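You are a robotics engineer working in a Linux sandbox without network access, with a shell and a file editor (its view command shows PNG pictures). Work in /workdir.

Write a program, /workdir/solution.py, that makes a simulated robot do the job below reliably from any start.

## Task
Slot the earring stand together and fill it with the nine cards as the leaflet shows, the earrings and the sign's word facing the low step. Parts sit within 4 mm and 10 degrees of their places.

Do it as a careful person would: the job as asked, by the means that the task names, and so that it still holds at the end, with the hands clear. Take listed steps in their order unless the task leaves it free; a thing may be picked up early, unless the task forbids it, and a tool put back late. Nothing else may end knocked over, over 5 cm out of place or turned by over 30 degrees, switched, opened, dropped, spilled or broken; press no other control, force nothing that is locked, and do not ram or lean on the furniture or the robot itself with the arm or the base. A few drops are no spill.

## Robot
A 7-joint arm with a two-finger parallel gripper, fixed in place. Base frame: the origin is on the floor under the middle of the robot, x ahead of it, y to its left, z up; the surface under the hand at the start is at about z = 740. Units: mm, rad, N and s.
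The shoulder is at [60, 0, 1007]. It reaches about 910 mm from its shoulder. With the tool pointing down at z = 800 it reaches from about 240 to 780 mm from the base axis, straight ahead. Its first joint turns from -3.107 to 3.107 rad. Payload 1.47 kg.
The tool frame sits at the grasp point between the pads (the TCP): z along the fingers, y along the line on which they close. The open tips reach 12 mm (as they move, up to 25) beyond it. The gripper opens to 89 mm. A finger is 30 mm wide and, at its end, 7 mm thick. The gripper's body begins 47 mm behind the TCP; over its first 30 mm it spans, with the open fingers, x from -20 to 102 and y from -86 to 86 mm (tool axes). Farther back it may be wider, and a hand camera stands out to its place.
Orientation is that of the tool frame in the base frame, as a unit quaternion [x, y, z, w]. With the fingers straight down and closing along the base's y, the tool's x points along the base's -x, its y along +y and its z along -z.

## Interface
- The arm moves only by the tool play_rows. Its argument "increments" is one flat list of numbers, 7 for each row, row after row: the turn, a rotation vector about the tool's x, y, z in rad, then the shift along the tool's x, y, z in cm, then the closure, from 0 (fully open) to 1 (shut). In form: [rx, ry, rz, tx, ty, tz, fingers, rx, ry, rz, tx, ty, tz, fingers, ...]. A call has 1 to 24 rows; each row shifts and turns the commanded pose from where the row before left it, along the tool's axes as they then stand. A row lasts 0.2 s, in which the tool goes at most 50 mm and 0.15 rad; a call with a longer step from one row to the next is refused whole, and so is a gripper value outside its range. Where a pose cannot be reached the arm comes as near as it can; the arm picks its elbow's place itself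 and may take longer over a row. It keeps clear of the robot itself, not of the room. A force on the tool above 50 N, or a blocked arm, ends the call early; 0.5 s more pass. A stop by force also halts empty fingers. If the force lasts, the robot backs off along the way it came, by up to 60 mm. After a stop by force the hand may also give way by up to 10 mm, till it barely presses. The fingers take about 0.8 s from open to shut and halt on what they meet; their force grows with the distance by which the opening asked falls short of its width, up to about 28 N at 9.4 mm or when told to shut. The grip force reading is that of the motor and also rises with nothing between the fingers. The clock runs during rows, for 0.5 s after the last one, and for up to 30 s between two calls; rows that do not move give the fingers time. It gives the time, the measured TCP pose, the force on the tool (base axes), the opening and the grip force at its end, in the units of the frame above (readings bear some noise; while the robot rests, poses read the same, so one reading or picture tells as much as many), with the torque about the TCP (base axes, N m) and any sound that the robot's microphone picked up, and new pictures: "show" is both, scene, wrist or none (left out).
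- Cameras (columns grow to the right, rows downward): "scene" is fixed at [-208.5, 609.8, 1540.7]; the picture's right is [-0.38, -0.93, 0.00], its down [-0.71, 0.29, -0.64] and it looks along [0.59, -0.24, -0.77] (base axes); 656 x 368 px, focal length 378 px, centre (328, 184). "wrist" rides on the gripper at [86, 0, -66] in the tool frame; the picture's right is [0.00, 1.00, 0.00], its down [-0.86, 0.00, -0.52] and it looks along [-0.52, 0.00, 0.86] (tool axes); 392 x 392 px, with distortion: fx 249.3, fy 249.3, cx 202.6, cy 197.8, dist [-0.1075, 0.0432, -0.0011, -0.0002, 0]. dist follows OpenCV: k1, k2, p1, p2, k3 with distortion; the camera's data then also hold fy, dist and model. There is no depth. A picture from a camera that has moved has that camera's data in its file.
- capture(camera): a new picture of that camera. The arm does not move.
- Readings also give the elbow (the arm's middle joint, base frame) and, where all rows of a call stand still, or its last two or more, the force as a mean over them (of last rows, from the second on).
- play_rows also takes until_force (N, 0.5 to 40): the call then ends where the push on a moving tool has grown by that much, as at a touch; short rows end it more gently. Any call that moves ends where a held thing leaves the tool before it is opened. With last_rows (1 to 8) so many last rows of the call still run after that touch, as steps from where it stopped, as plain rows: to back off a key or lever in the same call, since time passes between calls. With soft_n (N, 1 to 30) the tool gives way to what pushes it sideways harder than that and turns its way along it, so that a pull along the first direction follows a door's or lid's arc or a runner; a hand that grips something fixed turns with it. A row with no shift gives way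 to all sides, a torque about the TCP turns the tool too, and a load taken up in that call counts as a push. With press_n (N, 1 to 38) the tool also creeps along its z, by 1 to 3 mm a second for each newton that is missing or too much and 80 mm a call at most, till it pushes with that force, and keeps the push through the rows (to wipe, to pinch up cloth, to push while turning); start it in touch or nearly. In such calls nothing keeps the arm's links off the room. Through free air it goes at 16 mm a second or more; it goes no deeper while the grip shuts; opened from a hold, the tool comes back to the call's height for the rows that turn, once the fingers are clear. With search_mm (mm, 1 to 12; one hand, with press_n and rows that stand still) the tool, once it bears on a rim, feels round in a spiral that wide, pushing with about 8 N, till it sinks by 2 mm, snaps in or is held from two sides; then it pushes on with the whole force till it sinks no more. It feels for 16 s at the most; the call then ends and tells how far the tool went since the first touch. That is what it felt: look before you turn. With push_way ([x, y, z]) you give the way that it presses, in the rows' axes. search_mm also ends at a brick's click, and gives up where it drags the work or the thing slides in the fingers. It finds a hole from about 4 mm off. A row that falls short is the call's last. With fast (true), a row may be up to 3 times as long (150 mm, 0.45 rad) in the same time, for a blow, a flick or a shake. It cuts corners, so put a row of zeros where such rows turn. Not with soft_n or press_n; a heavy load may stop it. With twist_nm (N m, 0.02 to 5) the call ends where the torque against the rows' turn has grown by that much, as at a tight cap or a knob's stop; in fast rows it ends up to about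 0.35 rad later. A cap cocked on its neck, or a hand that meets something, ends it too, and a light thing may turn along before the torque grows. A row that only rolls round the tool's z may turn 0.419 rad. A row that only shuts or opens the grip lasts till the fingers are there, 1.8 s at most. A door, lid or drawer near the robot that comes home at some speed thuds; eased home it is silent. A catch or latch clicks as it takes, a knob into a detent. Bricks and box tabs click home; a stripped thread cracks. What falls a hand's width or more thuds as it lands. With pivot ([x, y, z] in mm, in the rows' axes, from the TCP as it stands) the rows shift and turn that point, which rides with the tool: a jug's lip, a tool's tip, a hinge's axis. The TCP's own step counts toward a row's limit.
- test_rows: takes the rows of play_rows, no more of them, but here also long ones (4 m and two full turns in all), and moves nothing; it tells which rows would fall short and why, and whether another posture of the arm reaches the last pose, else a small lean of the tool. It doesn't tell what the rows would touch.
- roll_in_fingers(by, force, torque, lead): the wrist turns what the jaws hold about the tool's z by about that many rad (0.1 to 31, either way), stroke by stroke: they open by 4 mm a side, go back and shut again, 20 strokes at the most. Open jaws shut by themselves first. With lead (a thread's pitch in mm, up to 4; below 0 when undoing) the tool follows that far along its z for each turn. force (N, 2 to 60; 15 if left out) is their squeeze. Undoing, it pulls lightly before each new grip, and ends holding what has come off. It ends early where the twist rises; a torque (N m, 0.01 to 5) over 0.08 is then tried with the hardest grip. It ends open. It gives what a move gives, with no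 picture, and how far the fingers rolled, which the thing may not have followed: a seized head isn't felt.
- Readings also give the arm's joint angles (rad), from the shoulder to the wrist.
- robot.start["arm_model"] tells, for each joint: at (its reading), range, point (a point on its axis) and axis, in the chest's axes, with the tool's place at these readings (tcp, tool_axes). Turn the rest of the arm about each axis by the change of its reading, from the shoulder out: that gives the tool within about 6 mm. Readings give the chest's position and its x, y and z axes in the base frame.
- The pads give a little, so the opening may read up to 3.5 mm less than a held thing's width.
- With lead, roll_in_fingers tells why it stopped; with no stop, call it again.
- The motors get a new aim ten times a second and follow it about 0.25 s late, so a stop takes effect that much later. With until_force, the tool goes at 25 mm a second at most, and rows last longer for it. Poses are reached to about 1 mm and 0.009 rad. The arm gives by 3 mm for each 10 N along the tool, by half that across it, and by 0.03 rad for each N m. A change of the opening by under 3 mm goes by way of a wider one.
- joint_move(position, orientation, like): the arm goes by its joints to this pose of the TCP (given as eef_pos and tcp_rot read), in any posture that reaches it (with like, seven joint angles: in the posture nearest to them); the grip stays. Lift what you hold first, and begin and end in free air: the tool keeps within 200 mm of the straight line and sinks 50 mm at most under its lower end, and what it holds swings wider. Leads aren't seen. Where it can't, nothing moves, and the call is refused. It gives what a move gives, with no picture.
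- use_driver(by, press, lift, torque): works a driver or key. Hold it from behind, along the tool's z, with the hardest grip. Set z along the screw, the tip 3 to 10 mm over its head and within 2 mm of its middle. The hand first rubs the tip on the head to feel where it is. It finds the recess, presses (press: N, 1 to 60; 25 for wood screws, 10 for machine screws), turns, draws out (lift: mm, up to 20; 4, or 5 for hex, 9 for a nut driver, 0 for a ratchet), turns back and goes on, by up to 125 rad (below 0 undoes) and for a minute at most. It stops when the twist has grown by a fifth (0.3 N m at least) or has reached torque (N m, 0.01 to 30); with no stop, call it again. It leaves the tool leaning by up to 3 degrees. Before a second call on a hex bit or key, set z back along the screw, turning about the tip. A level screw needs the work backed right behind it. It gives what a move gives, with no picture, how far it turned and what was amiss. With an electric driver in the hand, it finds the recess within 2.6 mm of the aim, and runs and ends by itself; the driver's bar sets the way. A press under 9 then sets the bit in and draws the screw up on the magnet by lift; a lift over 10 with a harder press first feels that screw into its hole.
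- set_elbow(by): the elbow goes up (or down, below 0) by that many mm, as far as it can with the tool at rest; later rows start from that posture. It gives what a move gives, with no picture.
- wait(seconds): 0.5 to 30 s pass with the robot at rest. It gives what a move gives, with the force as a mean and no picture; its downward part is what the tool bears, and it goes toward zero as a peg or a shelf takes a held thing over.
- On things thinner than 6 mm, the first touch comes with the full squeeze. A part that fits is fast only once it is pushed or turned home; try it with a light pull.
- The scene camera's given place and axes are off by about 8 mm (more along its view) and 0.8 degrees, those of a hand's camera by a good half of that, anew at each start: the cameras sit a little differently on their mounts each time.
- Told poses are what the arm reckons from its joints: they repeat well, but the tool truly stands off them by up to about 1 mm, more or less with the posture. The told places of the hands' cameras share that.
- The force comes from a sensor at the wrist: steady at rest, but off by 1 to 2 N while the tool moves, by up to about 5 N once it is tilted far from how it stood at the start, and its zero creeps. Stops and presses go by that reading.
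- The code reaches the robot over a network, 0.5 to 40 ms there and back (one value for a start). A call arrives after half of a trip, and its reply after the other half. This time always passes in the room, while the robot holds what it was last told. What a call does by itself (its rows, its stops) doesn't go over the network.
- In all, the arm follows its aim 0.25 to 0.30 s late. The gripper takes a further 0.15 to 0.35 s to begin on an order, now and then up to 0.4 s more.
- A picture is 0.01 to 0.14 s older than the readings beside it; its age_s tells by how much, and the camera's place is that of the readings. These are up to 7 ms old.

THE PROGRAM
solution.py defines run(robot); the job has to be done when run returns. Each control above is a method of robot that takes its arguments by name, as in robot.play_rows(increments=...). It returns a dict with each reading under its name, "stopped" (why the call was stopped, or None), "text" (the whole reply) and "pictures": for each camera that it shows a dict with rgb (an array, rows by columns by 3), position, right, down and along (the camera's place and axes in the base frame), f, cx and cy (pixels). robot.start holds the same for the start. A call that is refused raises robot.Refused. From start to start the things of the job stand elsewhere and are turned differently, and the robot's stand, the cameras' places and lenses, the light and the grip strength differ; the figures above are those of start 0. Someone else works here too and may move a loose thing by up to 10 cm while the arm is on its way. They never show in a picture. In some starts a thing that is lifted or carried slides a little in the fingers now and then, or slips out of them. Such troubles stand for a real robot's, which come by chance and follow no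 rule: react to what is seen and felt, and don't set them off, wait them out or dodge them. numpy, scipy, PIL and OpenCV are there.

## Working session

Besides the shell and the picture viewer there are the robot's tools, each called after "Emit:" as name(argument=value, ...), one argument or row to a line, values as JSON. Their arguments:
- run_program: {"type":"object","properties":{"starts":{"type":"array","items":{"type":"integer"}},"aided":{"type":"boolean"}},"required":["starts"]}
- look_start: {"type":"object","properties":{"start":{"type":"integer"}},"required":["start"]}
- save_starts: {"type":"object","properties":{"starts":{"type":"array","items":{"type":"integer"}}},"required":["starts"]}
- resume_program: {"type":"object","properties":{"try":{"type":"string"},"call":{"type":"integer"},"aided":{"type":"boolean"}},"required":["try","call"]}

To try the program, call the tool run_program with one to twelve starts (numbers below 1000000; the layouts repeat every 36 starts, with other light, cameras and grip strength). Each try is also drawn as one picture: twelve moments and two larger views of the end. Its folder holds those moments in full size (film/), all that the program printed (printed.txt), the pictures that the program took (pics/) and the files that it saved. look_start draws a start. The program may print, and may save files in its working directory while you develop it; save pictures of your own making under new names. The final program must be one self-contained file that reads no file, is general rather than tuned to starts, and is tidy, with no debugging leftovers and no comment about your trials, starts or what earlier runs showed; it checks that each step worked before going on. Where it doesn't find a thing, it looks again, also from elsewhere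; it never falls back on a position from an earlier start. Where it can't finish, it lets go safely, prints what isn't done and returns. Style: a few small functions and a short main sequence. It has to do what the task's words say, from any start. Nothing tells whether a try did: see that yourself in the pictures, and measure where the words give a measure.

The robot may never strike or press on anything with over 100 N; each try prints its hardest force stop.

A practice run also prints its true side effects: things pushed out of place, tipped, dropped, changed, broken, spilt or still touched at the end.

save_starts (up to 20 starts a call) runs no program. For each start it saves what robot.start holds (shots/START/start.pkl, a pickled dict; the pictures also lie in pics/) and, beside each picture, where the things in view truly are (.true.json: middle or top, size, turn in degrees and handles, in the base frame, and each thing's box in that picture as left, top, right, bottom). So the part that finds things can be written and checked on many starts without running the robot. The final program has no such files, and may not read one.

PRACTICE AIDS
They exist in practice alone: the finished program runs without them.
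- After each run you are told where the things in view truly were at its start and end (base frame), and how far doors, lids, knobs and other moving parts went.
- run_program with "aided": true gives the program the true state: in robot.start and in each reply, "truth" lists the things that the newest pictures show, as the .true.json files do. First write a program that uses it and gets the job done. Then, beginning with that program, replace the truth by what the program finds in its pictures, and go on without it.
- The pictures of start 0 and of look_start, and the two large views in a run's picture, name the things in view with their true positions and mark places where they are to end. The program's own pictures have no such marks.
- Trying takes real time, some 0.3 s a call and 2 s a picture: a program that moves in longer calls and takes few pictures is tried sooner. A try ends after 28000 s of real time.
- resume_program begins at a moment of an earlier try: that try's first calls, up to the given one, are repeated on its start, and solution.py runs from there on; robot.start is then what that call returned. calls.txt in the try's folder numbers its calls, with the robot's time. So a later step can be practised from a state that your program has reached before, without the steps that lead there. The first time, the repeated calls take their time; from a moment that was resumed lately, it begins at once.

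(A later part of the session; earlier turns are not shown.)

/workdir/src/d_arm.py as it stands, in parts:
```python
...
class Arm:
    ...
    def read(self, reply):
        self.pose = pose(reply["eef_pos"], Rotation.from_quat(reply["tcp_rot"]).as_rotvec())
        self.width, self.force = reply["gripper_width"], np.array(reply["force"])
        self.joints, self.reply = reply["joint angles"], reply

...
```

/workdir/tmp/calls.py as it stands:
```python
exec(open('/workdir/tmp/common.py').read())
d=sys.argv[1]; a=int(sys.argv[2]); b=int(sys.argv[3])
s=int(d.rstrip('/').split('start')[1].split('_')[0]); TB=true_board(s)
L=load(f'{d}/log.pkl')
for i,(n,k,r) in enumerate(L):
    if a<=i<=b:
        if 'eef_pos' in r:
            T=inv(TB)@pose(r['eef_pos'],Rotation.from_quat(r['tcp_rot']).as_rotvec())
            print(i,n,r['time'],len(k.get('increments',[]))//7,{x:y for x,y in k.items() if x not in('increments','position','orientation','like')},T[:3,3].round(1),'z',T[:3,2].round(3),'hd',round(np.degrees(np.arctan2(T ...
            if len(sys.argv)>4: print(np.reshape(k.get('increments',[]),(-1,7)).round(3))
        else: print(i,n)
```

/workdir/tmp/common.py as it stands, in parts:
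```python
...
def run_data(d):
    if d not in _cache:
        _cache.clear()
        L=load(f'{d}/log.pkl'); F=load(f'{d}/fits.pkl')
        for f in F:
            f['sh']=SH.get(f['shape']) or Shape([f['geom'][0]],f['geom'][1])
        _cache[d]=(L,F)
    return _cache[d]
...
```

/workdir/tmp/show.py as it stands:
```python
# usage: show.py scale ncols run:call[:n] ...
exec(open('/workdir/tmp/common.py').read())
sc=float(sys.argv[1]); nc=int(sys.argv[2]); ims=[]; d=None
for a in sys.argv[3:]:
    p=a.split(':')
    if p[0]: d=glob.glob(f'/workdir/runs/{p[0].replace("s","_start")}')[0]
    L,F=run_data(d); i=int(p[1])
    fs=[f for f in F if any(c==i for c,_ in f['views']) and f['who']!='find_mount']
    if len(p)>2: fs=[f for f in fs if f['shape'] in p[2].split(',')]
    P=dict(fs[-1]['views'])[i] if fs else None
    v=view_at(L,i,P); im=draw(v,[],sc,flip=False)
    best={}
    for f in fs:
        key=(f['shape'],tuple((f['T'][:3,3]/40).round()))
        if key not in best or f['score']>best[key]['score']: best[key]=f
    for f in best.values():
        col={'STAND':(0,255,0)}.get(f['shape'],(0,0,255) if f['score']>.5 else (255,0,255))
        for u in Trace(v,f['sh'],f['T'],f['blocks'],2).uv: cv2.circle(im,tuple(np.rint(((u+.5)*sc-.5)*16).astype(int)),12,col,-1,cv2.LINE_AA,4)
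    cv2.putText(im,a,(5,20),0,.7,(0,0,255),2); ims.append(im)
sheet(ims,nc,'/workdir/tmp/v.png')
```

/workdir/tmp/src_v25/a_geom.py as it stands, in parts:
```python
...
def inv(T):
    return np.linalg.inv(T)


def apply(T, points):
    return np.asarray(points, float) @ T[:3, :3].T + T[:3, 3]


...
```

Emit:
run_program(
  starts=[64,65,66,67],
  aided=true,
)

```text
start 64: the program ran to its end; ended at 3760 s after 1278 calls; force stops 0; side effects: none; picture: runs/028_start64/film.png
truly, at the start (base frame, mm): stepped side middle [610.0, 334.0, 847.0], turned -45.0 degrees; stepped side middle [674.0, 271.0, 847.0], turned -45.0 degrees; slotted rail middle [340.0, 243.0, 749.0], turned 136.0 degrees; red disc earring card middle [183.0, 544.0, 786.0], turned -45.0 degrees; teal disc earring card middle [266.0, 539.0, 786.0], turned -45.0 degrees; yellow disc earring card middle [101.0, 549.0, 786.0], turned -45.0 degrees; slotted rail middle [567.0, 85.0, 761.0], turned -12.0 degrees; teal drop earring card middle [178.0, 626.0, 786.0], turned -45.0 degrees; yellow drop earring card middle [188.0, 461.0, 786.0], turned -45.0 degrees; red drop earring card middle [227.0, 500.0, 786.0], turned -45.0 degrees; slotted rail middle [568.0, 228.0, 761.0], turned -45.0 degrees; yellow bar earring card middle [144.0, 505.0, 786.0], turned -45.0 degrees; red bar earring card middle [139.0, 588.0, 786.0], turned -45.0 degrees; teal bar earring card middle [222.0, 583.0, 786.0], turned -45.0 degrees; earrings sign middle [308.0, 654.0, 773.0], turned -45.0 degrees; earring stand base middle [431.0, 438.0, 761.0], turned -45.0 degrees
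truly, at the end (base frame, mm): stepped side middle [387.0, 516.0, 851.0], turned -49.0 degrees; stepped side middle [498.0, 388.0, 851.0], turned -49.0 degrees; slotted rail middle [469.0, 475.0, 863.0], turned 131.0 degrees; red disc earring card middle [183.0, 562.0, 769.0], turned -38.0 degrees; teal disc earring card middle [398.0, 413.0, 823.0], turned -49.0 degrees; yellow disc earring card middle [433.0, 372.0, 823.0], turned -49.0 degrees; slotted rail middle [403.0, 417.0, 795.0], turned -49.0 degrees; teal drop earring card middle [396.0, 482.0, 857.0], turned -49.0 degrees; yellow drop earring card middle [431.0, 441.0, 857.0], turned -49.0 degrees; red drop earring card middle [467.0, 400.0, 857.0], turned -49.0 degrees; slotted rail middle [436.0, 446.0, 829.0], turned -49.0 degrees; yellow bar earring card middle [337.0, 424.0, 761.0], turned -122.0 degrees; red bar earring card middle [464.0, 471.0, 891.0], turned -49.0 degrees; teal bar earring card middle [228.0, 588.0, 786.0], turned -45.0 degrees; earrings sign middle [491.0, 494.0, 941.0], turned -49.0 degrees; earring stand base middle [443.0, 452.0, 761.0], turned -49.0 degrees
top rail: the fingers met something
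top rail: the fingers met something
top rail: it slipped out
red disc: it slipped out
red disc: the fingers missed it
red disc: the fingers missed it
red disc: the fingers missed it
teal bar: the fingers met something
teal bar: the fingers missed it
teal bar: the fingers missed it
teal bar: the fingers missed it
yellow bar: it slipped out
yellow bar: it slipped out
yellow bar: the fingers missed it
yellow bar: the fingers missed it
red disc: the fingers missed it
red disc: the fingers missed it
red disc: the fingers missed it
red disc: the fingers missed it
teal bar: the fingers missed it
teal bar: the fingers missed it
teal bar: the fingers missed it
teal bar: the fingers missed it
yellow bar: the fingers missed it
yellow bar: it did not come free
yellow bar: the fingers missed it
yellow bar: the fingers missed it
red disc: the fingers missed it
red disc: the fingers missed it
red disc: the fingers missed it
red disc: there is no room to grip it
teal bar: the fingers missed it
teal bar: the fingers missed it
teal bar: the fingers missed it
teal bar: the fingers missed it
yellow bar: the fingers missed it
yellow bar: the fingers missed it
yellow bar: the fingers missed it
yellow bar: the fingers missed it
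sign: it slipped out
Not done: red disc, teal bar, yellow bar

start 65: the program ran to its end; ended at 1794 s after 686 calls; force stops 0; side effects: none; picture: runs/028_start65/film.png
truly, at the start (base frame, mm): stepped side middle [540.0, 405.0, 847.0], turned -45.0 degrees; stepped side middle [603.0, 342.0, 847.0], turned -45.0 degrees; slotted rail middle [421.0, 223.0, 761.0], turned -45.0 degrees; red disc earring card middle [113.0, 615.0, 786.0], turned -45.0 degrees; teal disc earring card middle [195.0, 610.0, 786.0], turned -45.0 degrees; yellow disc earring card middle [30.0, 620.0, 786.0], turned -45.0 degrees; slotted rail middle [459.0, 261.0, 761.0], turned -45.0 degrees; teal drop earring card middle [107.0, 697.0, 786.0], turned -45.0 degrees; yellow drop earring card middle [117.0, 532.0, 786.0], turned -45.0 degrees; red drop earring card middle [156.0, 571.0, 786.0], turned -45.0 degrees; slotted rail middle [684.0, 293.0, 752.0], turned -136.0 degrees; yellow bar earring card middle [74.0, 576.0, 786.0], turned -45.0 degrees; red bar earring card middle [69.0, 658.0, 786.0], turned -45.0 degrees; teal bar earring card middle [151.0, 653.0, 786.0], turned -45.0 degrees; earrings sign middle [237.0, 725.0, 773.0], turned -45.0 degrees; earring stand board middle [343.0, 491.0, 753.0], turned -45.0 degrees
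truly, at the end (base frame, mm): stepped side middle [291.0, 562.0, 851.0], turned -44.0 degrees; stepped side middle [414.0, 444.0, 851.0], turned -44.0 degrees; slotted rail middle [346.0, 496.0, 829.0], turned -44.0 degrees; red disc earring card middle [272.0, 498.0, 823.0], turned -44.0 degrees; teal disc earring card middle [311.0, 460.0, 823.0], turned -44.0 degrees; yellow disc earring card middle [350.0, 423.0, 823.0], turned -44.0 degrees; slotted rail middle [316.0, 465.0, 795.0], turned -44.0 degrees; teal drop earring card middle [302.0, 529.0, 857.0], turned -44.0 degrees; yellow drop earring card middle [341.0, 492.0, 857.0], turned -44.0 degrees; red drop earring card middle [380.0, 455.0, 857.0], turned -44.0 degrees; slotted rail middle [377.0, 528.0, 863.0], turned -44.0 degrees; yellow bar earring card middle [334.0, 561.0, 891.0], turned -44.0 degrees; red bar earring card middle [373.0, 523.0, 891.0], turned -44.0 degrees; teal bar earring card middle [412.0, 486.0, 891.0], turned -44.0 degrees; earrings sign middle [269.0, 418.0, 773.0], turned -45.0 degrees; earring stand board middle [335.0, 484.0, 753.0], turned -44.0 degrees
yellow drop: it slipped out
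teal bar: it slipped out
sign: it slipped out
sign: the fingers met something
sign: the fingers met something
sign: the fingers met something
sign: the fingers met something
sign: the fingers met something
sign: the fingers met something
sign: the fingers met something
sign: the fingers met something
sign: the fingers met something
sign: the fingers met something
sign: the fingers met something
Not done: sign

start 66: the program ran to its end; ended at 2041 s after 805 calls; force stops 0; side effects: none; picture: runs/028_start66/film.png
truly, at the start (base frame, mm): stepped side middle [618.0, 5.0, 847.0], turned -90.0 degrees; stepped side middle [618.0, -85.0, 847.0], turned -90.0 degrees; slotted rail middle [650.0, -165.0, 759.0], turned -161.0 degrees; red disc earring card middle [464.0, 455.0, 786.0], turned -90.0 degrees; teal disc earring card middle [519.0, 393.0, 786.0], turned -90.0 degrees; yellow disc earring card middle [409.0, 517.0, 786.0], turned -90.0 degrees; slotted rail middle [409.0, -17.0, 761.0], turned 121.0 degrees; teal drop earring card middle [519.0, 517.0, 786.0], turned -90.0 degrees; yellow drop earring card middle [409.0, 393.0, 786.0], turned -90.0 degrees; red drop earring card middle [464.0, 393.0, 786.0], turned -90.0 degrees; slotted rail middle [513.0, -40.0, 761.0], turned -90.0 degrees; yellow bar earring card middle [409.0, 455.0, 786.0], turned -90.0 degrees; red bar earring card middle [464.0, 517.0, 786.0], turned -90.0 degrees; teal bar earring card middle [519.0, 455.0, 786.0], turned -90.0 degrees; earrings sign middle [630.0, 445.0, 773.0], turned -90.0 degrees
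truly, at the end (base frame, mm): stepped side middle [566.0, 291.0, 851.0], turned -90.0 degrees; stepped side middle [566.0, 121.0, 851.0], turned -90.0 degrees; slotted rail middle [514.0, 206.0, 795.0], turned -90.0 degrees; red disc earring card middle [507.0, 260.0, 823.0], turned -90.0 degrees; teal disc earring card middle [508.0, 206.0, 823.0], turned -90.0 degrees; yellow disc earring card middle [515.0, 152.0, 824.0], turned -90.0 degrees; slotted rail middle [558.0, 206.0, 829.0], turned 90.0 degrees; teal drop earring card middle [551.0, 260.0, 857.0], turned -90.0 degrees; yellow drop earring card middle [551.0, 206.0, 857.0], turned -90.0 degrees; red drop earring card middle [551.0, 152.0, 857.0], turned -90.0 degrees; slotted rail middle [602.0, 206.0, 863.0], turned -90.0 degrees; yellow bar earring card middle [595.0, 260.0, 891.0], turned -90.0 degrees; red bar earring card middle [595.0, 206.0, 891.0], turned -90.0 degrees; teal bar earring card middle [595.0, 152.0, 891.0], turned -90.0 degrees; earrings sign middle [465.0, 216.0, 754.0], turned -90.0 degrees; earring stand base middle [566.0, 205.0, 761.0], turned -90.0 degrees
teal disc: it slipped out
teal disc: the fingers missed it
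red disc: it slipped out
sign: it slipped out
sign: the fingers missed it
sign: the fingers missed it
sign: the fingers missed it
sign: the fingers missed it
sign: the fingers missed it
sign: there is no room to grip it
sign: there is no room to grip it
Not done: sign

start 67: the program ran to its end; ended at 2688 s after 985 calls; force stops 0; side effects: none; picture: runs/028_start67/film.png
truly, at the start (base frame, mm): stepped side middle [575.0, 370.0, 847.0], turned -45.0 degrees; stepped side middle [639.0, 306.0, 847.0], turned -45.0 degrees; slotted rail middle [476.0, 105.0, 752.0], turned 142.0 degrees; red disc earring card middle [148.0, 579.0, 786.0], turned -45.0 degrees; teal disc earring card middle [231.0, 574.0, 786.0], turned -45.0 degrees; yellow disc earring card middle [65.0, 584.0, 786.0], turned -45.0 degrees; slotted rail middle [494.0, 226.0, 761.0], turned -45.0 degrees; teal drop earring card middle [143.0, 662.0, 786.0], turned -45.0 degrees; yellow drop earring card middle [153.0, 496.0, 786.0], turned -45.0 degrees; red drop earring card middle [192.0, 535.0, 786.0], turned -45.0 degrees; slotted rail middle [532.0, 264.0, 761.0], turned -45.0 degrees; yellow bar earring card middle [109.0, 540.0, 786.0], turned -45.0 degrees; red bar earring card middle [104.0, 623.0, 786.0], turned -45.0 degrees; teal bar earring card middle [187.0, 618.0, 786.0], turned -45.0 degrees; earrings sign middle [272.0, 689.0, 773.0], turned -45.0 degrees; earring stand base middle [396.0, 474.0, 761.0], turned -45.0 degrees
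truly, at the end (base frame, mm): stepped side middle [337.0, 535.0, 851.0], turned -45.0 degrees; stepped side middle [457.0, 414.0, 851.0], turned -45.0 degrees; slotted rail middle [421.0, 499.0, 863.0], turned -45.0 degrees; red disc earring card middle [317.0, 472.0, 823.0], turned -45.0 degrees; teal disc earring card middle [355.0, 433.0, 823.0], turned -45.0 degrees; yellow disc earring card middle [393.0, 395.0, 823.0], turned -45.0 degrees; slotted rail middle [391.0, 469.0, 829.0], turned -45.0 degrees; teal drop earring card middle [203.0, 622.0, 779.0], turned -45.0 degrees; yellow drop earring card middle [386.0, 464.0, 857.0], turned -45.0 degrees; red drop earring card middle [424.0, 426.0, 857.0], turned -45.0 degrees; slotted rail middle [359.0, 438.0, 795.0], turned -45.0 degrees; yellow bar earring card middle [378.0, 533.0, 891.0], turned -45.0 degrees; red bar earring card middle [103.0, 622.0, 785.0], turned -45.0 degrees; teal bar earring card middle [186.0, 617.0, 785.0], turned -45.0 degrees; earrings sign middle [442.0, 520.0, 941.0], turned -45.0 degrees; earring stand base middle [396.0, 474.0, 761.0], turned -45.0 degrees
teal drop: it slipped out
teal drop: it was not found
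teal bar: the fingers met something
teal bar: it was not found
red bar: it slipped out
red bar: it was not found
teal drop: it was not found
teal bar: it was not found
red bar: it was not found
teal drop: the fingers missed it
teal drop: it was not found
teal bar: it was not found
red bar: it was not found
sign: it slipped out
Not done: teal drop, teal bar, red bar
```

```bash
cd /workdir; for d in runs/028_*; do echo == $d; grep -E "SLIP|TROUBLE| move | spot |squared" $d/notes.txt | cut -c1-110 | head -40; tail -1 $d/printed.txt; done
```

```text
== runs/028_start64
107 TROUBLE the fingers met something
128 TROUBLE the fingers met something
153 TROUBLE it slipped out
216 squared [-0.   0.7  3.3]
237 SLIP red disc 2 19 0.0
237 TROUBLE it slipped out
255 spot red disc 0.86 [-249.  -47.   15.   90.   -0.   -0.]
255 move red disc 1.14 2.0 10 [221. -79.  15.  -2.  98. -71.]
269 TROUBLE the fingers missed it
286 spot red disc 0.87 [-241. -105.   15.    4. -126. -126.]
286 move red disc 1.09 2.0 10 [ 221. -111.   15.  -98.    2.  -68.]
297 TROUBLE the fingers missed it
315 spot red disc 0.88 [-247. -107.   15.    3. -126. -126.]
315 move red disc 1.01 2.0 10 [ -24. -146.   15.  -98.    2.  -68.]
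325 TROUBLE the fingers missed it
374 TROUBLE the fingers met something
391 spot teal bar 0.87 [-257.  -54.   15.   90.    6.    6.]
391 move teal bar 0.94 2.0 10 [221. -75.  11.  -2.  71. -98.]
402 TROUBLE the fingers missed it
417 spot teal bar 0.88 [-261.  -58.   15.   90.    6.    7.]
417 move teal bar 0.94 2.0 10 [221. -75.  11.  -2.  71. -98.]
428 TROUBLE the fingers missed it
443 spot teal bar 0.88 [-265.  -62.   15.   -8.  124. -123.]
443 move teal bar 1.14 2.0 10 [ 236. -104.   39. -125.   52.  -22.]
457 TROUBLE the fingers missed it
482 SLIP yellow bar 5 25 0.0
482 TROUBLE it slipped out
499 spot yellow bar 0.87 [-253. -218.  -10.    5.   96.  149.]
499 move yellow bar 0.94 2.0 10 [ -24. -146.   15.  -98.    2.  -68.]
510 TROUBLE it slipped out
528 spot yellow bar 0.92 [ -53. -121.    7.   56.   81.  110.]
528 move yellow bar 1.01 2.0 10 [ 239.  -67.   15.   40.  102. -102.]
541 TROUBLE the fingers missed it
558 spot yellow bar 0.89 [ -62. -118.    7.  -66.   48.  -35.]
558 move yellow bar 1.21 2.0 10 [ 258.  -95.   39. -100. -100.   43.]
569 TROUBLE the fingers missed it
587 spot red disc 0.86 [-259. -116.   15.    8. -123. -124.]
587 move red disc 0.94 2.0 10 [ 236. -104.   39. -125.   52.  -22.]
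597 TROUBLE the fingers missed it
614 spot red disc 0.89 [-258. -122.   15.  -90.   -5.    5.]
Not done: red disc, teal bar, yellow bar
== runs/028_start65
91 move top rail 0.44 18 0 [ 245. -125.   15.    0.   55.  171.]
198 SLIP yellow drop 3 21 0.0
198 TROUBLE it slipped out
217 spot yellow drop 0.66 [-187. -160.   61.   -0.  179.   17.]
254 SLIP teal bar 11 24 0.0
254 TROUBLE it slipped out
270 spot teal bar 0.79 [-142.  -22.   14.   42.  -82.  -35.]
270 move teal bar 0.73 2.0 10 [ 261. -119.   15.  -65.  -63.    2.]
293 spot teal bar 0.86 [227. -75.   0.  84.  35.  36.]
293 move teal bar 0.04 22 0 [-312. -126.   15.    0. -127.  127.]
314 spot teal bar 0.78 [-311. -185.   14.  -89.    0.   -0.]
326 squared [ 0.7 -0.6 -1.5]
382 SLIP sign 7 23 0.0
382 TROUBLE it slipped out
397 spot sign 0.53 [-231.   46.    1.   -0. -128.  127.]
397 move sign 0.11 42 0 [-250. -134.   16.   90.   -0.    0.]
419 spot sign 0.6 [-250. -134.   15.   91.   -0.    0.]
431 squared [-0.8 -0.2 -7.8]
440 TROUBLE the fingers met something
459 spot sign 0.6 [  -0. -130.   -0.    0.    0.  180.]
467 TROUBLE the fingers met something
485 spot sign 0.61 [  -0. -130.    0.   -0.    0.   -0.]
491 TROUBLE the fingers met something
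508 spot sign 0.61 [  -0. -130.   -0.   -0.   -0.   -0.]
516 TROUBLE the fingers met something
533 spot sign 0.57 [  -0. -130.   -1.   -0.   -0.   -0.]
542 TROUBLE the fingers met something
560 spot sign 0.46 [  -1. -130.   41.  180.    0.    0.]
566 TROUBLE the fingers met something
583 spot sign 0.45 [  -0. -130.   41.  179.    0.   -0.]
590 TROUBLE the fingers met something
607 spot sign 0.48 [  -0. -130.   42.  180.   -0.    0.]
613 TROUBLE the fingers met something
629 spot sign 0.45 [  -0. -130.   41.  180.   -0.    0.]
635 TROUBLE the fingers met something
654 spot sign 0.57 [  -0. -130.   -0.   -0.    0.  180.]
660 TROUBLE the fingers met something
677 spot sign 0.45 [  -1. -130.   41.    0.  180.   -0.]
684 TROUBLE the fingers met something
Not done: sign
== runs/028_start66
131 squared [0.2 0.1 0.5]
151 SLIP teal disc 14 18 0.0
151 TROUBLE it slipped out
168 spot teal disc 0.55 [   0.  -61.  100.    1. -178.  -13.]
168 move teal disc 0.04 2.0 0 [ 254.  -86.   39.  -58. -139.   61.]
195 spot teal disc 0.76 [ 264.  -78.    1.  -42. -101.  101.]
195 move teal disc 0.04 22 0 [-312. -126.   15.    0. -127.  127.]
219 spot teal disc 0.7 [-314. -125.   16.   91.    1.    0.]
230 TROUBLE the fingers missed it
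245 spot teal disc 0.64 [-313. -126.   15.   91.   -0.    1.]
259 squared [ 0.4 -0.1 -2.6]
273 squared [ 0.6 -0.  -0.3]
299 squared [-0.4 -0.5  0.2]
325 squared [ 0.2  0.5 -0.2]
347 SLIP red disc 8 19 0.0
347 TROUBLE it slipped out
364 spot red disc 0.6 [-167.  -74.    1.    1.  -44.  173.]
364 move red disc 0.68 2.0 0 [ 254.  -86.   39.  -58. -139.   61.]
388 spot red disc 0.76 [ 223. -117.    1.   41.  101.  101.]
388 move red disc 0.04 22 0 [-312. -126.   15.    0. -127.  127.]
412 spot red disc 0.7 [-313. -180.   15.  -89.    0.    1.]
425 squared [ 0.7 -0.2 -2.5]
437 squared [-0.8  0.3 -0. ]
461 squared [ 0.2  0.3 -0.1]
485 squared [ 0.2 -0.6  0.3]
613 SLIP sign 0 22 0.0
613 TROUBLE it slipped out
627 spot sign 0.41 [-238.   66.   21.    1.  153.   93.]
627 move sign 0.37 4.0 10 [  -0. -133.   36. -144.   -0.   -0.]
656 spot sign 0.44 [  -0. -154.    2.    1. -127. -126.]
656 move sign 0.94 4.0 10 [  -0. -133.   36. -144.   -0.   -0.]
668 TROUBLE the fingers missed it
685 spot sign 0.47 [  -1. -137.    3.  -92.   -1.    1.]
685 move sign 0.94 4.0 10 [  30. -121.   84. -124.   33.   33.]
696 TROUBLE the fingers missed it
712 spot sign 0.43 [   8. -131.    3.  -91.    2.   -2.]
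712 move sign 0.94 4.0 10 [  30. -121.   84. -124.   33.   33.]
725 TROUBLE the fingers missed it
741 spot sign 0.51 [  20. -124.    3.  -88.    1.   -1.]
741 move sign 1.14 4.0 10 [ -42. -151.   83.  -83.  -42.  -42.]
Not done: sign
== runs/028_start67
94 move top rail 0.44 18 0 [ 245. -125.   15.    0.   55.  171.]
178 squared [-0.4  0.8  0.2]
202 squared [-0.1  0.1  0. ]
226 squared [ 0.5 -0.7  0. ]
255 squared [ 0.  -0.2  0.4]
282 squared [-0.2 -0.1  0.2]
303 SLIP teal drop 7 22 0.0
303 TROUBLE it slipped out
321 spot teal drop 0.43 [-592.   31.   33.   92.   39.  -54.]
335 spot teal drop 0.44 [-579.   65.   37.   98.   24.  -47.]
350 spot teal drop 0.43 [-608.   89.   25.   96.   40.  -61.]
364 spot teal drop 0.42 [-581.   21.   38.   92.   39.  -55.]
364 TROUBLE it was not found
372 TROUBLE the fingers met something
388 spot teal bar 0.45 [-576.  -36.   41.  -63.  -80. -102.]
400 spot teal bar 0.41 [-613.   12.   24.  -62.  -84. -108.]
416 spot teal bar 0.39 [-605.   19.   27.  -62.  -85. -115.]
430 spot teal bar 0.4 [-615.   -8.   24.  -63.  -82. -105.]
430 TROUBLE it was not found
441 SLIP red bar 5 24 0.0
441 TROUBLE it slipped out
456 spot red bar 0.43 [-590.   -0.   42.  -69.  -66. -111.]
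469 spot red bar 0.44 [-560.   38.   59.  107.   41.  -66.]
482 spot red bar 0.41 [-585.   60.   44.  107.   35.  -63.]
495 spot red bar 0.44 [-562.   41.   58.  107.   37.  -64.]
495 TROUBLE it was not found
511 squared [-0.7 -0.6  0. ]
535 squared [-0.8 -0.2 -0.1]
560 squared [ 0.  -0.2  0.2]
600 spot teal drop 0.34 [-608.   77.   32.  106.   39.  -65.]
613 spot teal drop 0.41 [-591.   64.   41.  105.   35.  -61.]
626 spot teal drop 0.42 [-571.   50.   52.  105.   39.  -64.]
639 spot teal drop 0.34 [-600.   73.   35.  105.   39.  -65.]
639 TROUBLE it was not found
653 spot teal bar 0.41 [-580.   57.   47.  106.   34.  -60.]
666 spot teal bar 0.38 [-569.   50.   54.   42. -105.   57.]
679 spot teal bar 0.34 [-595.   70.   38.  105.   38.  -64.]
692 spot teal bar 0.46 [-549.   32.   66.  104.   40.  -64.]
692 TROUBLE it was not found
708 spot red bar 0.46 [-559.   40.   59.  106.   37.  -63.]
Not done: teal drop, teal bar, red bar
```

```bash
cd /workdir && export OMP_NUM_THREADS=1 && cat > tmp/t23.py <<'EOF'
exec(open('tmp/common.py').read())
d=sys.argv[1]; a,b=map(int,sys.argv[2:4]); L,F=run_data(d); B=F[-1]['board']
for l in open(d+'/notes.txt'):
    m=re.match(r'(\d+) (.*)',l)
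    if not m or not a<=int(m[1])<=b or '  fit' in l or 'held truth' in l: continue
    print(l.rstrip()[:130])
    m=re.match(r'(\d+) spot (.*?) (\S+) \[(.*)\]',l)
    if m:
        n=int(m[1]); f=max([f for f in F if f['n']==n and f['who']=='spot'],key=lambda f:f['score']); sh=f['sh']
        c=apply(f['T'],(sh.corners.min(0)+sh.corners.max(0))/2*(1,0,1))
        tr=[t for _,_,r in L[max(n-6,0):n+1] for t in (r.get('truth') or [])]
        t=min(tr,key=lambda t:np.linalg.norm(t['centre']-c))
        print('      est',apply(inv(B),c).round(1),'true',t['name'],apply(inv(B),t['centre']).round(1),'tilt',t['tilt'])
EOF
python tmp/t23.py runs/028_start64 237 570
```

```text
237 SLIP red disc 2 19 0.0
237 TROUBLE it slipped out
245 votes 2.93 [-248.  -88.   36.]
255 spot red disc 0.86 [-249.  -47.   15.   90.   -0.   -0.]
      est [-249.1  -75.    15.2] true red disc earring card [-250.4  -75.5   16.5] tilt 90
255 matches [0.   0.65 0.61 0.  ] [ 0.  -0.1  0.1  0. ]
255 move red disc 1.14 2.0 10 [221. -79.  15.  -2.  98. -71.]
266 shut 0.0 [-0.6  0.2  6. ]
267    # play_rows 683.3 ['stopped in row 4: the held thing left the tool; the commanded pose is now the measured one']
267 gripped red disc 0.0 [-0.2  0.3  0.8] 21.8 1.14 11
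269 TROUBLE the fingers missed it
277 votes 2.92 [-244.  -89.   33.]
286 spot red disc 0.87 [-241. -105.   15.    4. -126. -126.]
      est [-243.   -77.1   15.3] true red disc earring card [-244.1  -77.6   16.5] tilt 90
286 matches [0.   0.63 0.64 0.  ] [ 0.    0.22 -0.1   0.  ]
286 move red disc 1.09 2.0 10 [ 221. -111.   15.  -98.    2.  -68.]
294 shut 0.0 [ 0.3 -0.5  3.6]
295    # play_rows 765.2 ['stopped in row 4: the held thing left the tool; the commanded pose is now the measured one']
295 gripped red disc 0.0 [-0.3  0.   0.8] 20.7 1.09 11
297 TROUBLE the fingers missed it
306 votes 2.89 [-250.  -88.   37.]
315 spot red disc 0.88 [-247. -107.   15.    3. -126. -126.]
      est [-248.6  -78.6   14.9] true red disc earring card [-249.7  -79.1   16.5] tilt 90
315 matches [0.   0.65 0.66 0.  ] [ 0.    0.25 -0.1   0.  ]
315 move red disc 1.01 2.0 10 [ -24. -146.   15.  -98.    2.  -68.]
322 shut 0.0 [0.4 0.1 5.4]
323    # play_rows 839.9 ['stopped in row 4: the held thing left the tool; the commanded pose is now the measured one']
323 gripped red disc 0.0 [-0.2  0.2  0.9] 21.9 1.01 11
325 TROUBLE the fingers missed it
331 shut 1.9 [-0.6 -2.3  0.9]
331 gripped red drop 1.9 [-0.6 -2.3  0.9] 24.3 0.04 1
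337 inserted red drop (0, 0) 1.0 [-0.3 -0.2  1.1]
341 check red drop 0.75 [0.2 0.4 0.8 8.3 0.2 0. ]
346 shut 1.9 [-0.8 -0.5  0.8]
346 gripped yellow drop 1.9 [-0.8 -0.5  0.8] 24.0 0.04 1
351 inserted yellow drop (0, 0) 1.0 [ 0.1 -0.1  1. ]
355 check yellow drop 0.78 [ 0.   0.5  0.7  8.2  0.1 -0. ]
360 shut 1.9 [-0.7 -0.4  0.6]
360 gripped teal drop 1.9 [-0.7 -0.4  0.6] 23.7 0.04 1
365 inserted teal drop (0, 0) 1.2 [-0.6  0.2  0.8]
369 check teal drop 0.74 [0.4 0.3 0.8 8.3 0.2 0. ]
374 TROUBLE the fingers met something
382 votes 2.94 [-255.  -89.   37.]
391 spot teal bar 0.87 [-257.  -54.   15.   90.    6.    6.]
      est [-253.5  -81.9   15.1] true red disc earring card [-254.   -81.9   16.5] tilt 90
391 matches [0. 0. 0. 0.] [ 0.   -0.1   0.26  0.  ]
391 move teal bar 0.94 2.0 10 [221. -75.  11.  -2.  71. -98.]
399 shut 0.0 [1.1 0.3 3.5]
400 gripped teal bar 0.0 [-0.2  0.3  0.5] 22.2 0.94 11
402 TROUBLE the fingers missed it
410 votes 2.86 [-254.  -93.   32.]
417 spot teal bar 0.88 [-261.  -58.   15.   90.    6.    7.]
      est [-257.1  -86.1   15.2] true red disc earring card [-257.5  -86.8   16.5] tilt 90
417 matches [0. 0. 0. 0.] [ 0.   -0.1   0.26  0.  ]
417 move teal bar 0.94 2.0 10 [221. -75.  11.  -2.  71. -98.]
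425 shut 0.0 [0.8 0.4 3.7]
426 gripped teal bar 0.0 [0.  0.4 0.3] 22.5 0.94 11
428 TROUBLE the fingers missed it
436 votes 2.91 [-265.  -97.   35.]
443 spot teal bar 0.88 [-265.  -62.   15.   -8.  124. -123.]
      est [-261.5  -90.2   15.2] true red disc earring card [-262.5  -90.4   16.5] tilt 90
443 matches [0. 0. 0. 0.] [-0.1   0.    0.    0.27]
443 move teal bar 1.14 2.0 10 [ 236. -104.   39. -125.   52.  -22.]
454 shut 0.0 [1.1 0.5 1.4]
455 gripped teal bar 0.0 [-0.2  0.2  0.4] 20.5 1.14 11
457 TROUBLE the fingers missed it
464 shut 1.9 [-0.5 -0.5  0.5]
464 gripped red bar 1.9 [-0.5 -0.5  0.5] 24.1 0.04 1
470 inserted red bar (0, 0) 1.2 [0.  0.  0.9]
474 check red bar 0.76 [-0.3  0.5  0.7  8.2 -0.2 -0. ]
479 shut 1.9 [-0.4 -0.4  0.2]
479 gripped yellow bar 1.9 [-0.4 -0.4  0.2] 24.8 0.04 1
481    # play_rows 1250.7 ['heard: thud']
482 SLIP yellow bar 5 25 0.0
482 TROUBLE it slipped out
490 votes 3.0 [-255. -190.   12.]
499 spot yellow bar 0.87 [-253. -218.  -10.    5.   96.  149.]
      est [-250.9 -192.6    1.5] true yellow bar earring card [-251.3 -192.2   -1.5] tilt 115
499 matches [0. 0. 0. 0.] [ 0.  -0.1 -0.1  0. ]
499 move yellow bar 0.94 2.0 10 [ -24. -146.   15.  -98.    2.  -68.]
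507 shut 9.6 [-2.8 -0.6  9. ]
508 gripped yellow bar 1.9 [0.2 0.6 0.4] 23.9 0.94 11
510    # play_rows 1337.6 ['stopped in row 22: the held thing left the tool; the commanded pose is now the measured one']
510 TROUBLE it slipped out
521 votes 3.0 [ -34. -112.   18.]
528 spot yellow bar 0.92 [ -53. -121.    7.   56.   81.  110.]
      est [ -29.7 -105.7   11.7] true yellow bar earring card [ -29.9 -105.5    8.5] tilt 100
528 matches [0. 0. 0. 0.] [ 0.  -0.1 -0.1  0. ]
528 move yellow bar 1.01 2.0 10 [ 239.  -67.   15.   40.  102. -102.]
538    # play_rows 1427.3 ['stopped in row 3: the held thing left the tool; the commanded pose is now the measured one']
538 shut 0.0 [0.5 0.4 0.6]
539 gripped yellow bar 0.0 [0.4 0.1 0.4] 23.0 1.01 11
541 TROUBLE the fingers missed it
549 votes 3.0 [ -39. -107.   23.]
558 spot yellow bar 0.89 [ -62. -118.    7.  -66.   48.  -35.]
      est [ -38.3 -102.9   11.3] true yellow bar earring card [ -38.3 -102.6    8.5] tilt 100
558 matches [0. 0. 0. 0.] [-0.1  0.   0.  -0.1]
558 move yellow bar 1.21 2.0 10 [ 258.  -95.   39. -100. -100.   43.]
566 shut 0.0 [0.1 0.4 0.2]
567 gripped yellow bar 0.0 [0.2 0.2 0. ] 22.1 1.21 11
569 TROUBLE the fingers missed it
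```

```bash
cd /workdir && export OMP_NUM_THREADS=1 && awk '$1>=160 && $1<=296' runs/028_start67/notes.txt | grep -v "fit see_stand" | cut -c1-130 | head -70
```

```text
163 check teal disc 0.58 [ 0.   0.3  1.3  8.3  0.  -0. ]
165   fit pick CARD 0.54 [-0.   0.2 -0.   0.1 -0.   0.2]
168 shut 1.9 [-1.6 -1.   0.1]
168 gripped red disc 1.9 [-1.6 -1.   0.1] 24.7 0.04 1
171   held truth red disc [ 0.5 -0.1 -2.1] 0 0.0
171   fit line_up RAIL 0.58 [-0.   0.1  0.   0.   0.  -0. ]
175 inserted red disc (0, 0) 8.2 [-0.8 -0.7  0.9]
178 squared [-0.4  0.8  0.2]
181 shut 1.9 [0.  0.6 0. ]
181 gripped red disc 1.9 [0.  0.6 0. ] 23.9 0.04 1
184   held truth red disc [-1.1 -0.2 -1.9] 0 0.0
184   fit line_up RAIL 0.59 [ 0.  0.  0. -0.  0.  0.]
187 inserted red disc (0, 0) 7.8 [-0.1 -0.2  0.5]
190   held truth red disc [-0.5  0.  -2. ] 0 0.1
190   fit line_up RAIL 0.62 [-0.1  0.   0.  -0.   0.   0. ]
193 inserted red disc (2.5, 0) 7.8 [-0.6  0.3  0.5]
196   held truth red disc [-0.5  0.5 -1.6] 0 0.0
196   fit line_up RAIL 0.59 [-0.  0.  0.  0.  0.  0.]
199 inserted red disc (-2.5, 0) 9.3 [-0.1  0.2  0.6]
202 squared [-0.1  0.1  0. ]
205 shut 1.9 [-0.2  0.7  0.3]
205 gripped red disc 1.9 [-0.2  0.7  0.3] 23.9 0.04 1
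208   held truth red disc [-0.3  0.2 -2.7] 0 0.2
208   fit line_up RAIL 0.62 [-0. -0.  0.  0. -0.  0.]
211 inserted red disc (0, 0) 8.0 [-0.7  0.3  0.5]
214   held truth red disc [-1.2  0.1 -2.5] 0 0.4
214   fit line_up RAIL 0.63 [-0.1  0.   0.  -0.  -0.   0. ]
217 inserted red disc (5, 0) 9.3 [-0.3  0.3  0.8]
220   held truth red disc [-0.1  0.3 -2.5] 0 0.2
220   fit line_up RAIL 0.63 [-0. -0.  0.  0.  0.  0.]
223 inserted red disc (-5, 0) 9.2 [-0.4  0.4  0.8]
226 squared [ 0.5 -0.7  0. ]
229 shut 1.9 [-0.2  0.5  0.1]
229 gripped red disc 1.9 [-0.2  0.5  0.1] 24.5 0.04 1
232   held truth red disc [ 0.7  0.1 -2.2] 0 0.1
232   fit line_up RAIL 0.6 [-0.1  0.   0.  -0.   0.   0. ]
235 inserted red disc (0, 0) 0.7 [-0.8 -0.3  0.9]
239 check red disc 0.56 [-0.1  0.3  1.3  8.3 -0.  -0. ]
243   fit pick CARD 0.58 [-0.   0.6 -0.   1.7 -0.  -0.4]
246 shut 1.9 [-2.2 -1.6  0.7]
246 gripped red drop 1.9 [-2.2 -1.6  0.7] 23.9 0.04 1
249   held truth red drop [ 0.9 -0.5 -2.6] 0 0.1
249   fit line_up RAIL 0.81 [ 0.1  0.4  0.1 -0.  -0.  -0. ]
252 inserted red drop (0, 0) 8.3 [-0.1  0.   0.6]
255 squared [ 0.  -0.2  0.4]
258 shut 1.9 [-0.3  0.4  0.6]
258 gripped red drop 1.9 [-0.3  0.4  0.6] 23.8 0.04 1
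261   held truth red drop [ 0.5 -0.9 -2.3] 0 0.1
261   fit line_up RAIL 0.8 [-0.   0.1  0.1 -0.  -0.   0. ]
264 inserted red drop (0, 0) 1.8 [-0.2  0.1  0.9]
268 check red drop 0.53 [-0.3  0.3  1.   8.3 -0.2 -0. ]
270   fit pick CARD 0.44 [ 0.   0.6 -0.1  1.8  0.  -0.8]
273 shut 1.9 [-0.5 -0.2  0.4]
273 gripped yellow drop 1.9 [-0.5 -0.2  0.4] 23.9 0.04 1
276   held truth yellow drop [ 0.5 -0.7 -2.3] 0 0.3
276   fit line_up RAIL 0.78 [-0.3  0.1  0.1 -0.   0.  -0. ]
279 inserted yellow drop (0, 0) 7.4 [-0.2 -0.2  0.2]
282 squared [-0.2 -0.1  0.2]
285 shut 1.9 [-0.1  0.4  0.3]
285 gripped yellow drop 1.9 [-0.1  0.4  0.3] 24.6 0.04 1
288   held truth yellow drop [ 0.3 -0.3 -2.6] 0 0.2
288   fit line_up RAIL 0.78 [ 0.   0.   0.1 -0.   0.   0. ]
291 inserted yellow drop (0, 0) 0.8 [-0.3  0.1  1.1]
295 check yellow drop 0.53 [-0.4  0.3  0.9  8.4 -0.1 -0. ]
```

```bash
cd /workdir && export OMP_NUM_THREADS=1 && awk '$1>=419 && $1<=442' runs/028_start65/notes.txt | cut -c1-170; python tmp/calls.py runs/028_start65 436 440
```

```text
419 spot sign 0.6 [-250. -134.   15.   91.   -0.    0.]
419   fit right_way_round SIGN 0.6 [-0.  0.  0. -0.  0.  0.]
419   fit right_way_round SIGN 0.45 [ 0.1  0.   0.  -0.1 -0.   0. ]
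423   fit pick SIGN 0.6 [-0.1  0.  -0.1 -0.4 -0.  -0.1]
427 shut 4.4 [6.4 3.2 6.3]
428 gripped sign 4.0 [ 0.2 -0.3 -1.5] 25.6 0.94 11
431 squared [-0.8 -0.2 -7.8]
435   fit see_face SIGN 0.67 [-0.2 -0.1 -0.2 -0.5  0.  -0.1]
437   fit pick SIGN 0.6 [-0.  -0.3 -0.1  0.2  0.   0.1]
440 TROUBLE the fingers met something
436 play_rows 1101.2 21 {} [   1.1 -130.2   82.2] z [ 0.004 -0.005 -1.   ] hd 180.0 F [0.3, -0.2, -1.1] M [0.03, 0.04, -0.02] w 24.0 0.0 
437 capture
438 play_rows 1102.2 2 {} [   1.1 -130.1   82.4] z [ 0.004 -0.005 -1.   ] hd 180.0 F [0.3, -0.1, -0.9] M [0.02, 0.04, -0.01] w 24.0 0.2 
439 play_rows 1104.5 12 {'until_force': 5} [   0.6 -129.6   60.5] z [ 0.002  0.001 -1.   ] hd 180.0 F [0.1, -0.7, -0.5] M [0.1, -0.01, -0.03] w 24.0 0.1 stopped in row 9: the force on the tool changed by as much a
440 play_rows 1105.7 3 {} [   1.2 -131.6   82.3] z [ 0.004 -0.009 -1.   ] hd 180.0 F [0.2, -0.2, -1.0] M [0.04, 0.02, -0.02] w 24.0 0.1 
```

```bash
cd /workdir && export OMP_NUM_THREADS=1 && python tmp/calls.py runs/028_start67 170 176 | cut -c1-220; python tmp/calls.py runs/028_start67 184 187 | cut -c1-220;  python tmp/calls.py runs/028_start67 232 235 | cut -c1-220; python tmp/calls.py runs/028_start65 465 466 | cut -c1-250; python tmp/calls.py runs/028_start65 490 490 | cut -c1-250; python - <<'EOF'
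exec(open('tmp/common.py').read())
L,F=run_data('runs/028_start65'); print(L[439][2]['text'])
L,F=run_data('runs/028_start67'); print(L[186][2]['text'][:900])
EOF
python tmp/show.py 1.5 3 028s65:435 028s65:437 028s67:184
```

```text
170 play_rows 409.8 19 {} [-54.7 -50.5 139. ] z [-0. -0. -1.] hd -179.7 F [0.0, 0.1, 0.1] M [-0.01, -0.01, -0.01] w 1.9 24.7 
171 capture
172 play_rows 411.9 6 {'until_force': 4} [-55.2 -49.4 122.5] z [ 0.001 -0.002 -1.   ] hd -179.7 F [-0.2, 0.3, -0.2] M [-0.04, -0.04, -0.01] w 1.9 24.4 
173 play_rows 413.8 12 {'until_force': 4} [-55.2 -49.2 117.8] z [ 0.001 -0.002 -1.   ] hd -179.8 F [-0.3, -0.4, 0.6] M [-0.01, 0.0, -0.02] w 1.9 24.0 stopped in row 7: the force on the tool changed by as much a
174 play_rows 415.2 9 {'until_force': 5} [-55.1 -49.9 117. ] z [ 0.001 -0.002 -1.   ] hd -179.8 F [-0.5, -0.7, 0.4] M [-0.01, 0.02, -0.02] w 1.9 24.7 stopped in row 4: the force on the tool changed by as much a
175 play_rows 416.7 9 {'until_force': 6} [-55.2 -49.7 116.9] z [ 0.001 -0.002 -1.   ] hd -179.8 F [-0.8, -0.7, 0.9] M [-0.08, 0.02, -0.03] w 1.9 24.0 stopped in row 5: the force on the tool changed by as much a
176 play_rows 418.7 7 {} [-54.8 -49.6 139.6] z [-0. -0. -1.] hd -179.7 F [-0.1, -0.2, 0.1] M [0.04, -0.01, -0.01] w 1.9 24.3 
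184 capture
185 play_rows 436.8 6 {'until_force': 4} [-55.  -50.5 122.2] z [-0. -0. -1.] hd -179.7 F [0.1, 0.4, 0.2] M [-0.05, 0.0, -0.01] w 1.9 24.1 
186 play_rows 438.8 12 {'until_force': 4} [-55.  -50.  116.7] z [ 0.002  0.001 -1.   ] hd -179.7 F [-0.2, -0.2, 0.1] M [-0.08, 0.0, -0.02] w 1.9 24.7 stopped in row 7: the force on the tool changed by as much a
187 play_rows 440.2 9 {'until_force': 5} [-55.1 -50.2 116.5] z [ 0.002  0.001 -1.   ] hd -179.7 F [-0.1, -0.2, 0.5] M [-0.08, 0.03, -0.01] w 1.9 24.4 stopped in row 4: the force on the tool changed by as much a
232 capture
233 play_rows 518.2 6 {'until_force': 4} [-55.1 -49.9 123. ] z [-0.003  0.001 -1.   ] hd -179.9 F [0.1, 0.3, 0.2] M [-0.04, 0.02, 0.0] w 1.9 24.4 
234 play_rows 520.3 12 {'until_force': 4} [-55.  -50.8 115.7] z [-0.003  0.001 -1.   ] hd -179.9 F [-0.4, 0.2, 0.2] M [-0.08, -0.02, -0.01] w 1.9 24.1 stopped in row 8: the force on the tool changed by as much a
235 play_rows 522.1 7 {'until_force': 5} [-55.2 -50.1 110.4] z [-0.004 -0.006 -1.   ] hd 180.0 F [-0.8, -0.3, 0.9] M [-0.09, 0.02, -0.02] w 1.9 24.0 stopped in row 7: the force on the tool changed by as much a
465 play_rows 1172.7 2 {} [   0.8 -129.5   82.3] z [-0.002 -0.005 -1.   ] hd -0.0 F [0.1, -0.5, -0.7] M [0.07, 0.02, -0.02] w 23.6 0.0 
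466 play_rows 1174.8 11 {'until_force': 5} [   1.5 -128.5   60.9] z [-0.002  0.004 -1.   ] hd -0.2 F [-0.2, -0.9, 0.4] M [0.17, -0.04, -0.02] w 23.6 0.0 stopped in row 8: the force on the tool changed by as much a
490 play_rows 1238.9 11 {'until_force': 5} [  18.6 -130.8   60.8] z [-0.001 -0.009 -1.   ] hd -179.8 F [0.1, -0.4, -0.5] M [0.06, 0.02, -0.02] w 24.4 0.2 stopped in row 7: the force on the tool changed by as much a
time: 1104.5
eef_pos: [269.5, 417.3, 812.5]
tcp_rot: [0.383, 0.924, 0.0, 0.001]
force: [0.1, -0.7, -0.5]
moment: [0.1, -0.01, -0.03]
gripper_width: 24.0
gripper_force: 0.1
joint angles: [1.112, 0.229, -0.007, 2.244, -0.002, 0.665, -1.248]
elbow: [111.8, 105.0, 1280.0]
joints allow a turn about the tool's z of: [4.887, -1.92]
chest position: [0.1, -0.0, 1007.0]
chest axes: [[1.0, 0.0, 0.0], [0.0, 1.0, 0.0], [0.0, 0.0, 1.0]]
stopped in row 9: the force on the tool changed by as much as was asked; the commanded pose now lies on the row's line, as far along as the tool got
time: 438.8
eef_pos: [321.5, 476.8, 868.7]
tcp_rot: [0.38, 0.925, 0.0, 0.001]
force: [-0.2, -0.2, 0.1]
moment: [-0.08, 0.0, -0.02]
gripper_width: 1.9
gripper_force: 24.7
joint angles: [0.546, 0.412, 0.583, 1.873, -0.278, 0.939, -1.103]
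elbow: [179.1, 107.0, 1257.9]
joints allow a turn about the tool's z of: [4.363, -2.443]
chest position: [0.1, 0.1, 1007.1]
chest axes: [[1.0, 0.0, 0.0], [0.0, 1.0, 0.0], [0.0, 0.0, 1.0]]
stopped in row 7: the force on the tool changed by as much as was asked; the commanded pose now lies on the row's line, as far along as the tool got
```

View /workdir/tmp/v.png

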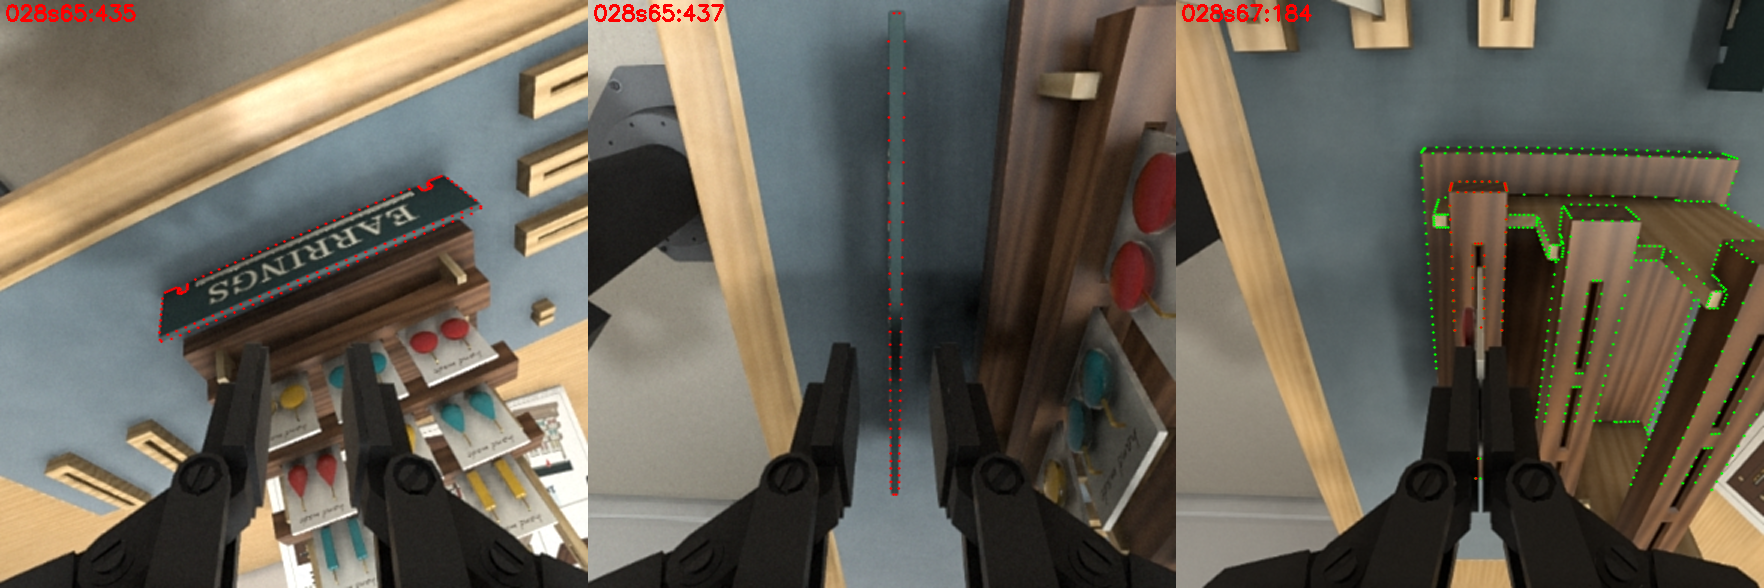

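```bash
cd /workdir && export OMP_NUM_THREADS=1 && cat tmp/replay.py; python tmp/replay.py runs/028_start65 438 440; sed -n '436,441p' runs/028_start65/calls.txt | cut -c1-120; ls runs/028_start65/film | head -20
```

```text
# usage: replay.py dir a b -> solution that repeats calls a+1..b with pictures
import sys,pickle
exec(open('/workdir/tmp/common.py').read())
L=load(f'runs/{sys.argv[1]}/log.pkl'); a,b=int(sys.argv[2]),int(sys.argv[3])
calls=[(i,n,k) for i,(n,k,r) in enumerate(L) if a<i<=b and n!='capture']
open('solution.py','w').write(f'''import numpy as np, cv2
def run(robot):
    ims=[]
    for i,n,k in {calls!r}:
        r=getattr(robot,n)(**k)
        w=robot.capture(camera="wrist")["pictures"]["wrist"]["rgb"]; s=robot.capture(camera="scene")["pictures"]["scene"]
        d=np.array(r["eef_pos"])-s["position"]; u=int(s["cx"]+s["f"]*(d@s["right"])/(d@s["along"])); v=int(s["cy"]+s["f"]*(d@s["down"])/(d@s["along"]))
        c=cv2.resize(cv2.getRectSubPix(s["rgb"],(140,140),(u,v)),(280,280),interpolation=cv2.INTER_CUBIC)
        im=np.ascontiguousarray(np.vstack([cv2.resize(w,(280,280)),c])[...,::-1]); cv2.putText(im,f"{{i}} {{r['force']}}",(3,18),0,.55,(0,0,255),2); ims.append(im)
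    while len(ims)%6: ims.append(ims[0]*0)
    cv2.imwrite("sheet.png",np.vstack([np.hstack(ims[i:i+6]) for i in range(0,len(ims),6)]))
''')
436 1101.2 s play_rows
437 1101.2 s capture
438 1102.2 s play_rows
439 1104.5 s play_rows
440 1105.7 s play_rows
441 1107.5 s play_rows
00_0s.png
01_60s.png
02_118s.png
03_170s.png
04_269s.png
05_376s.png
06_599s.png
07_843s.png
08_1061s.png
09_1240s.png
10_1533s.png
11_1794s.pngTraceback (most recent call last):
  File "/workdir/tmp/replay.py", line 4, in <module>
    L=load(f'runs/{sys.argv[1]}/log.pkl'); a,b=int(sys.argv[2]),int(sys.argv[3])
  File "<string>", line 12, in load
FileNotFoundError: [Errno 2] No such file or directory: 'runs/runs/028_start65/log.pkl'
```

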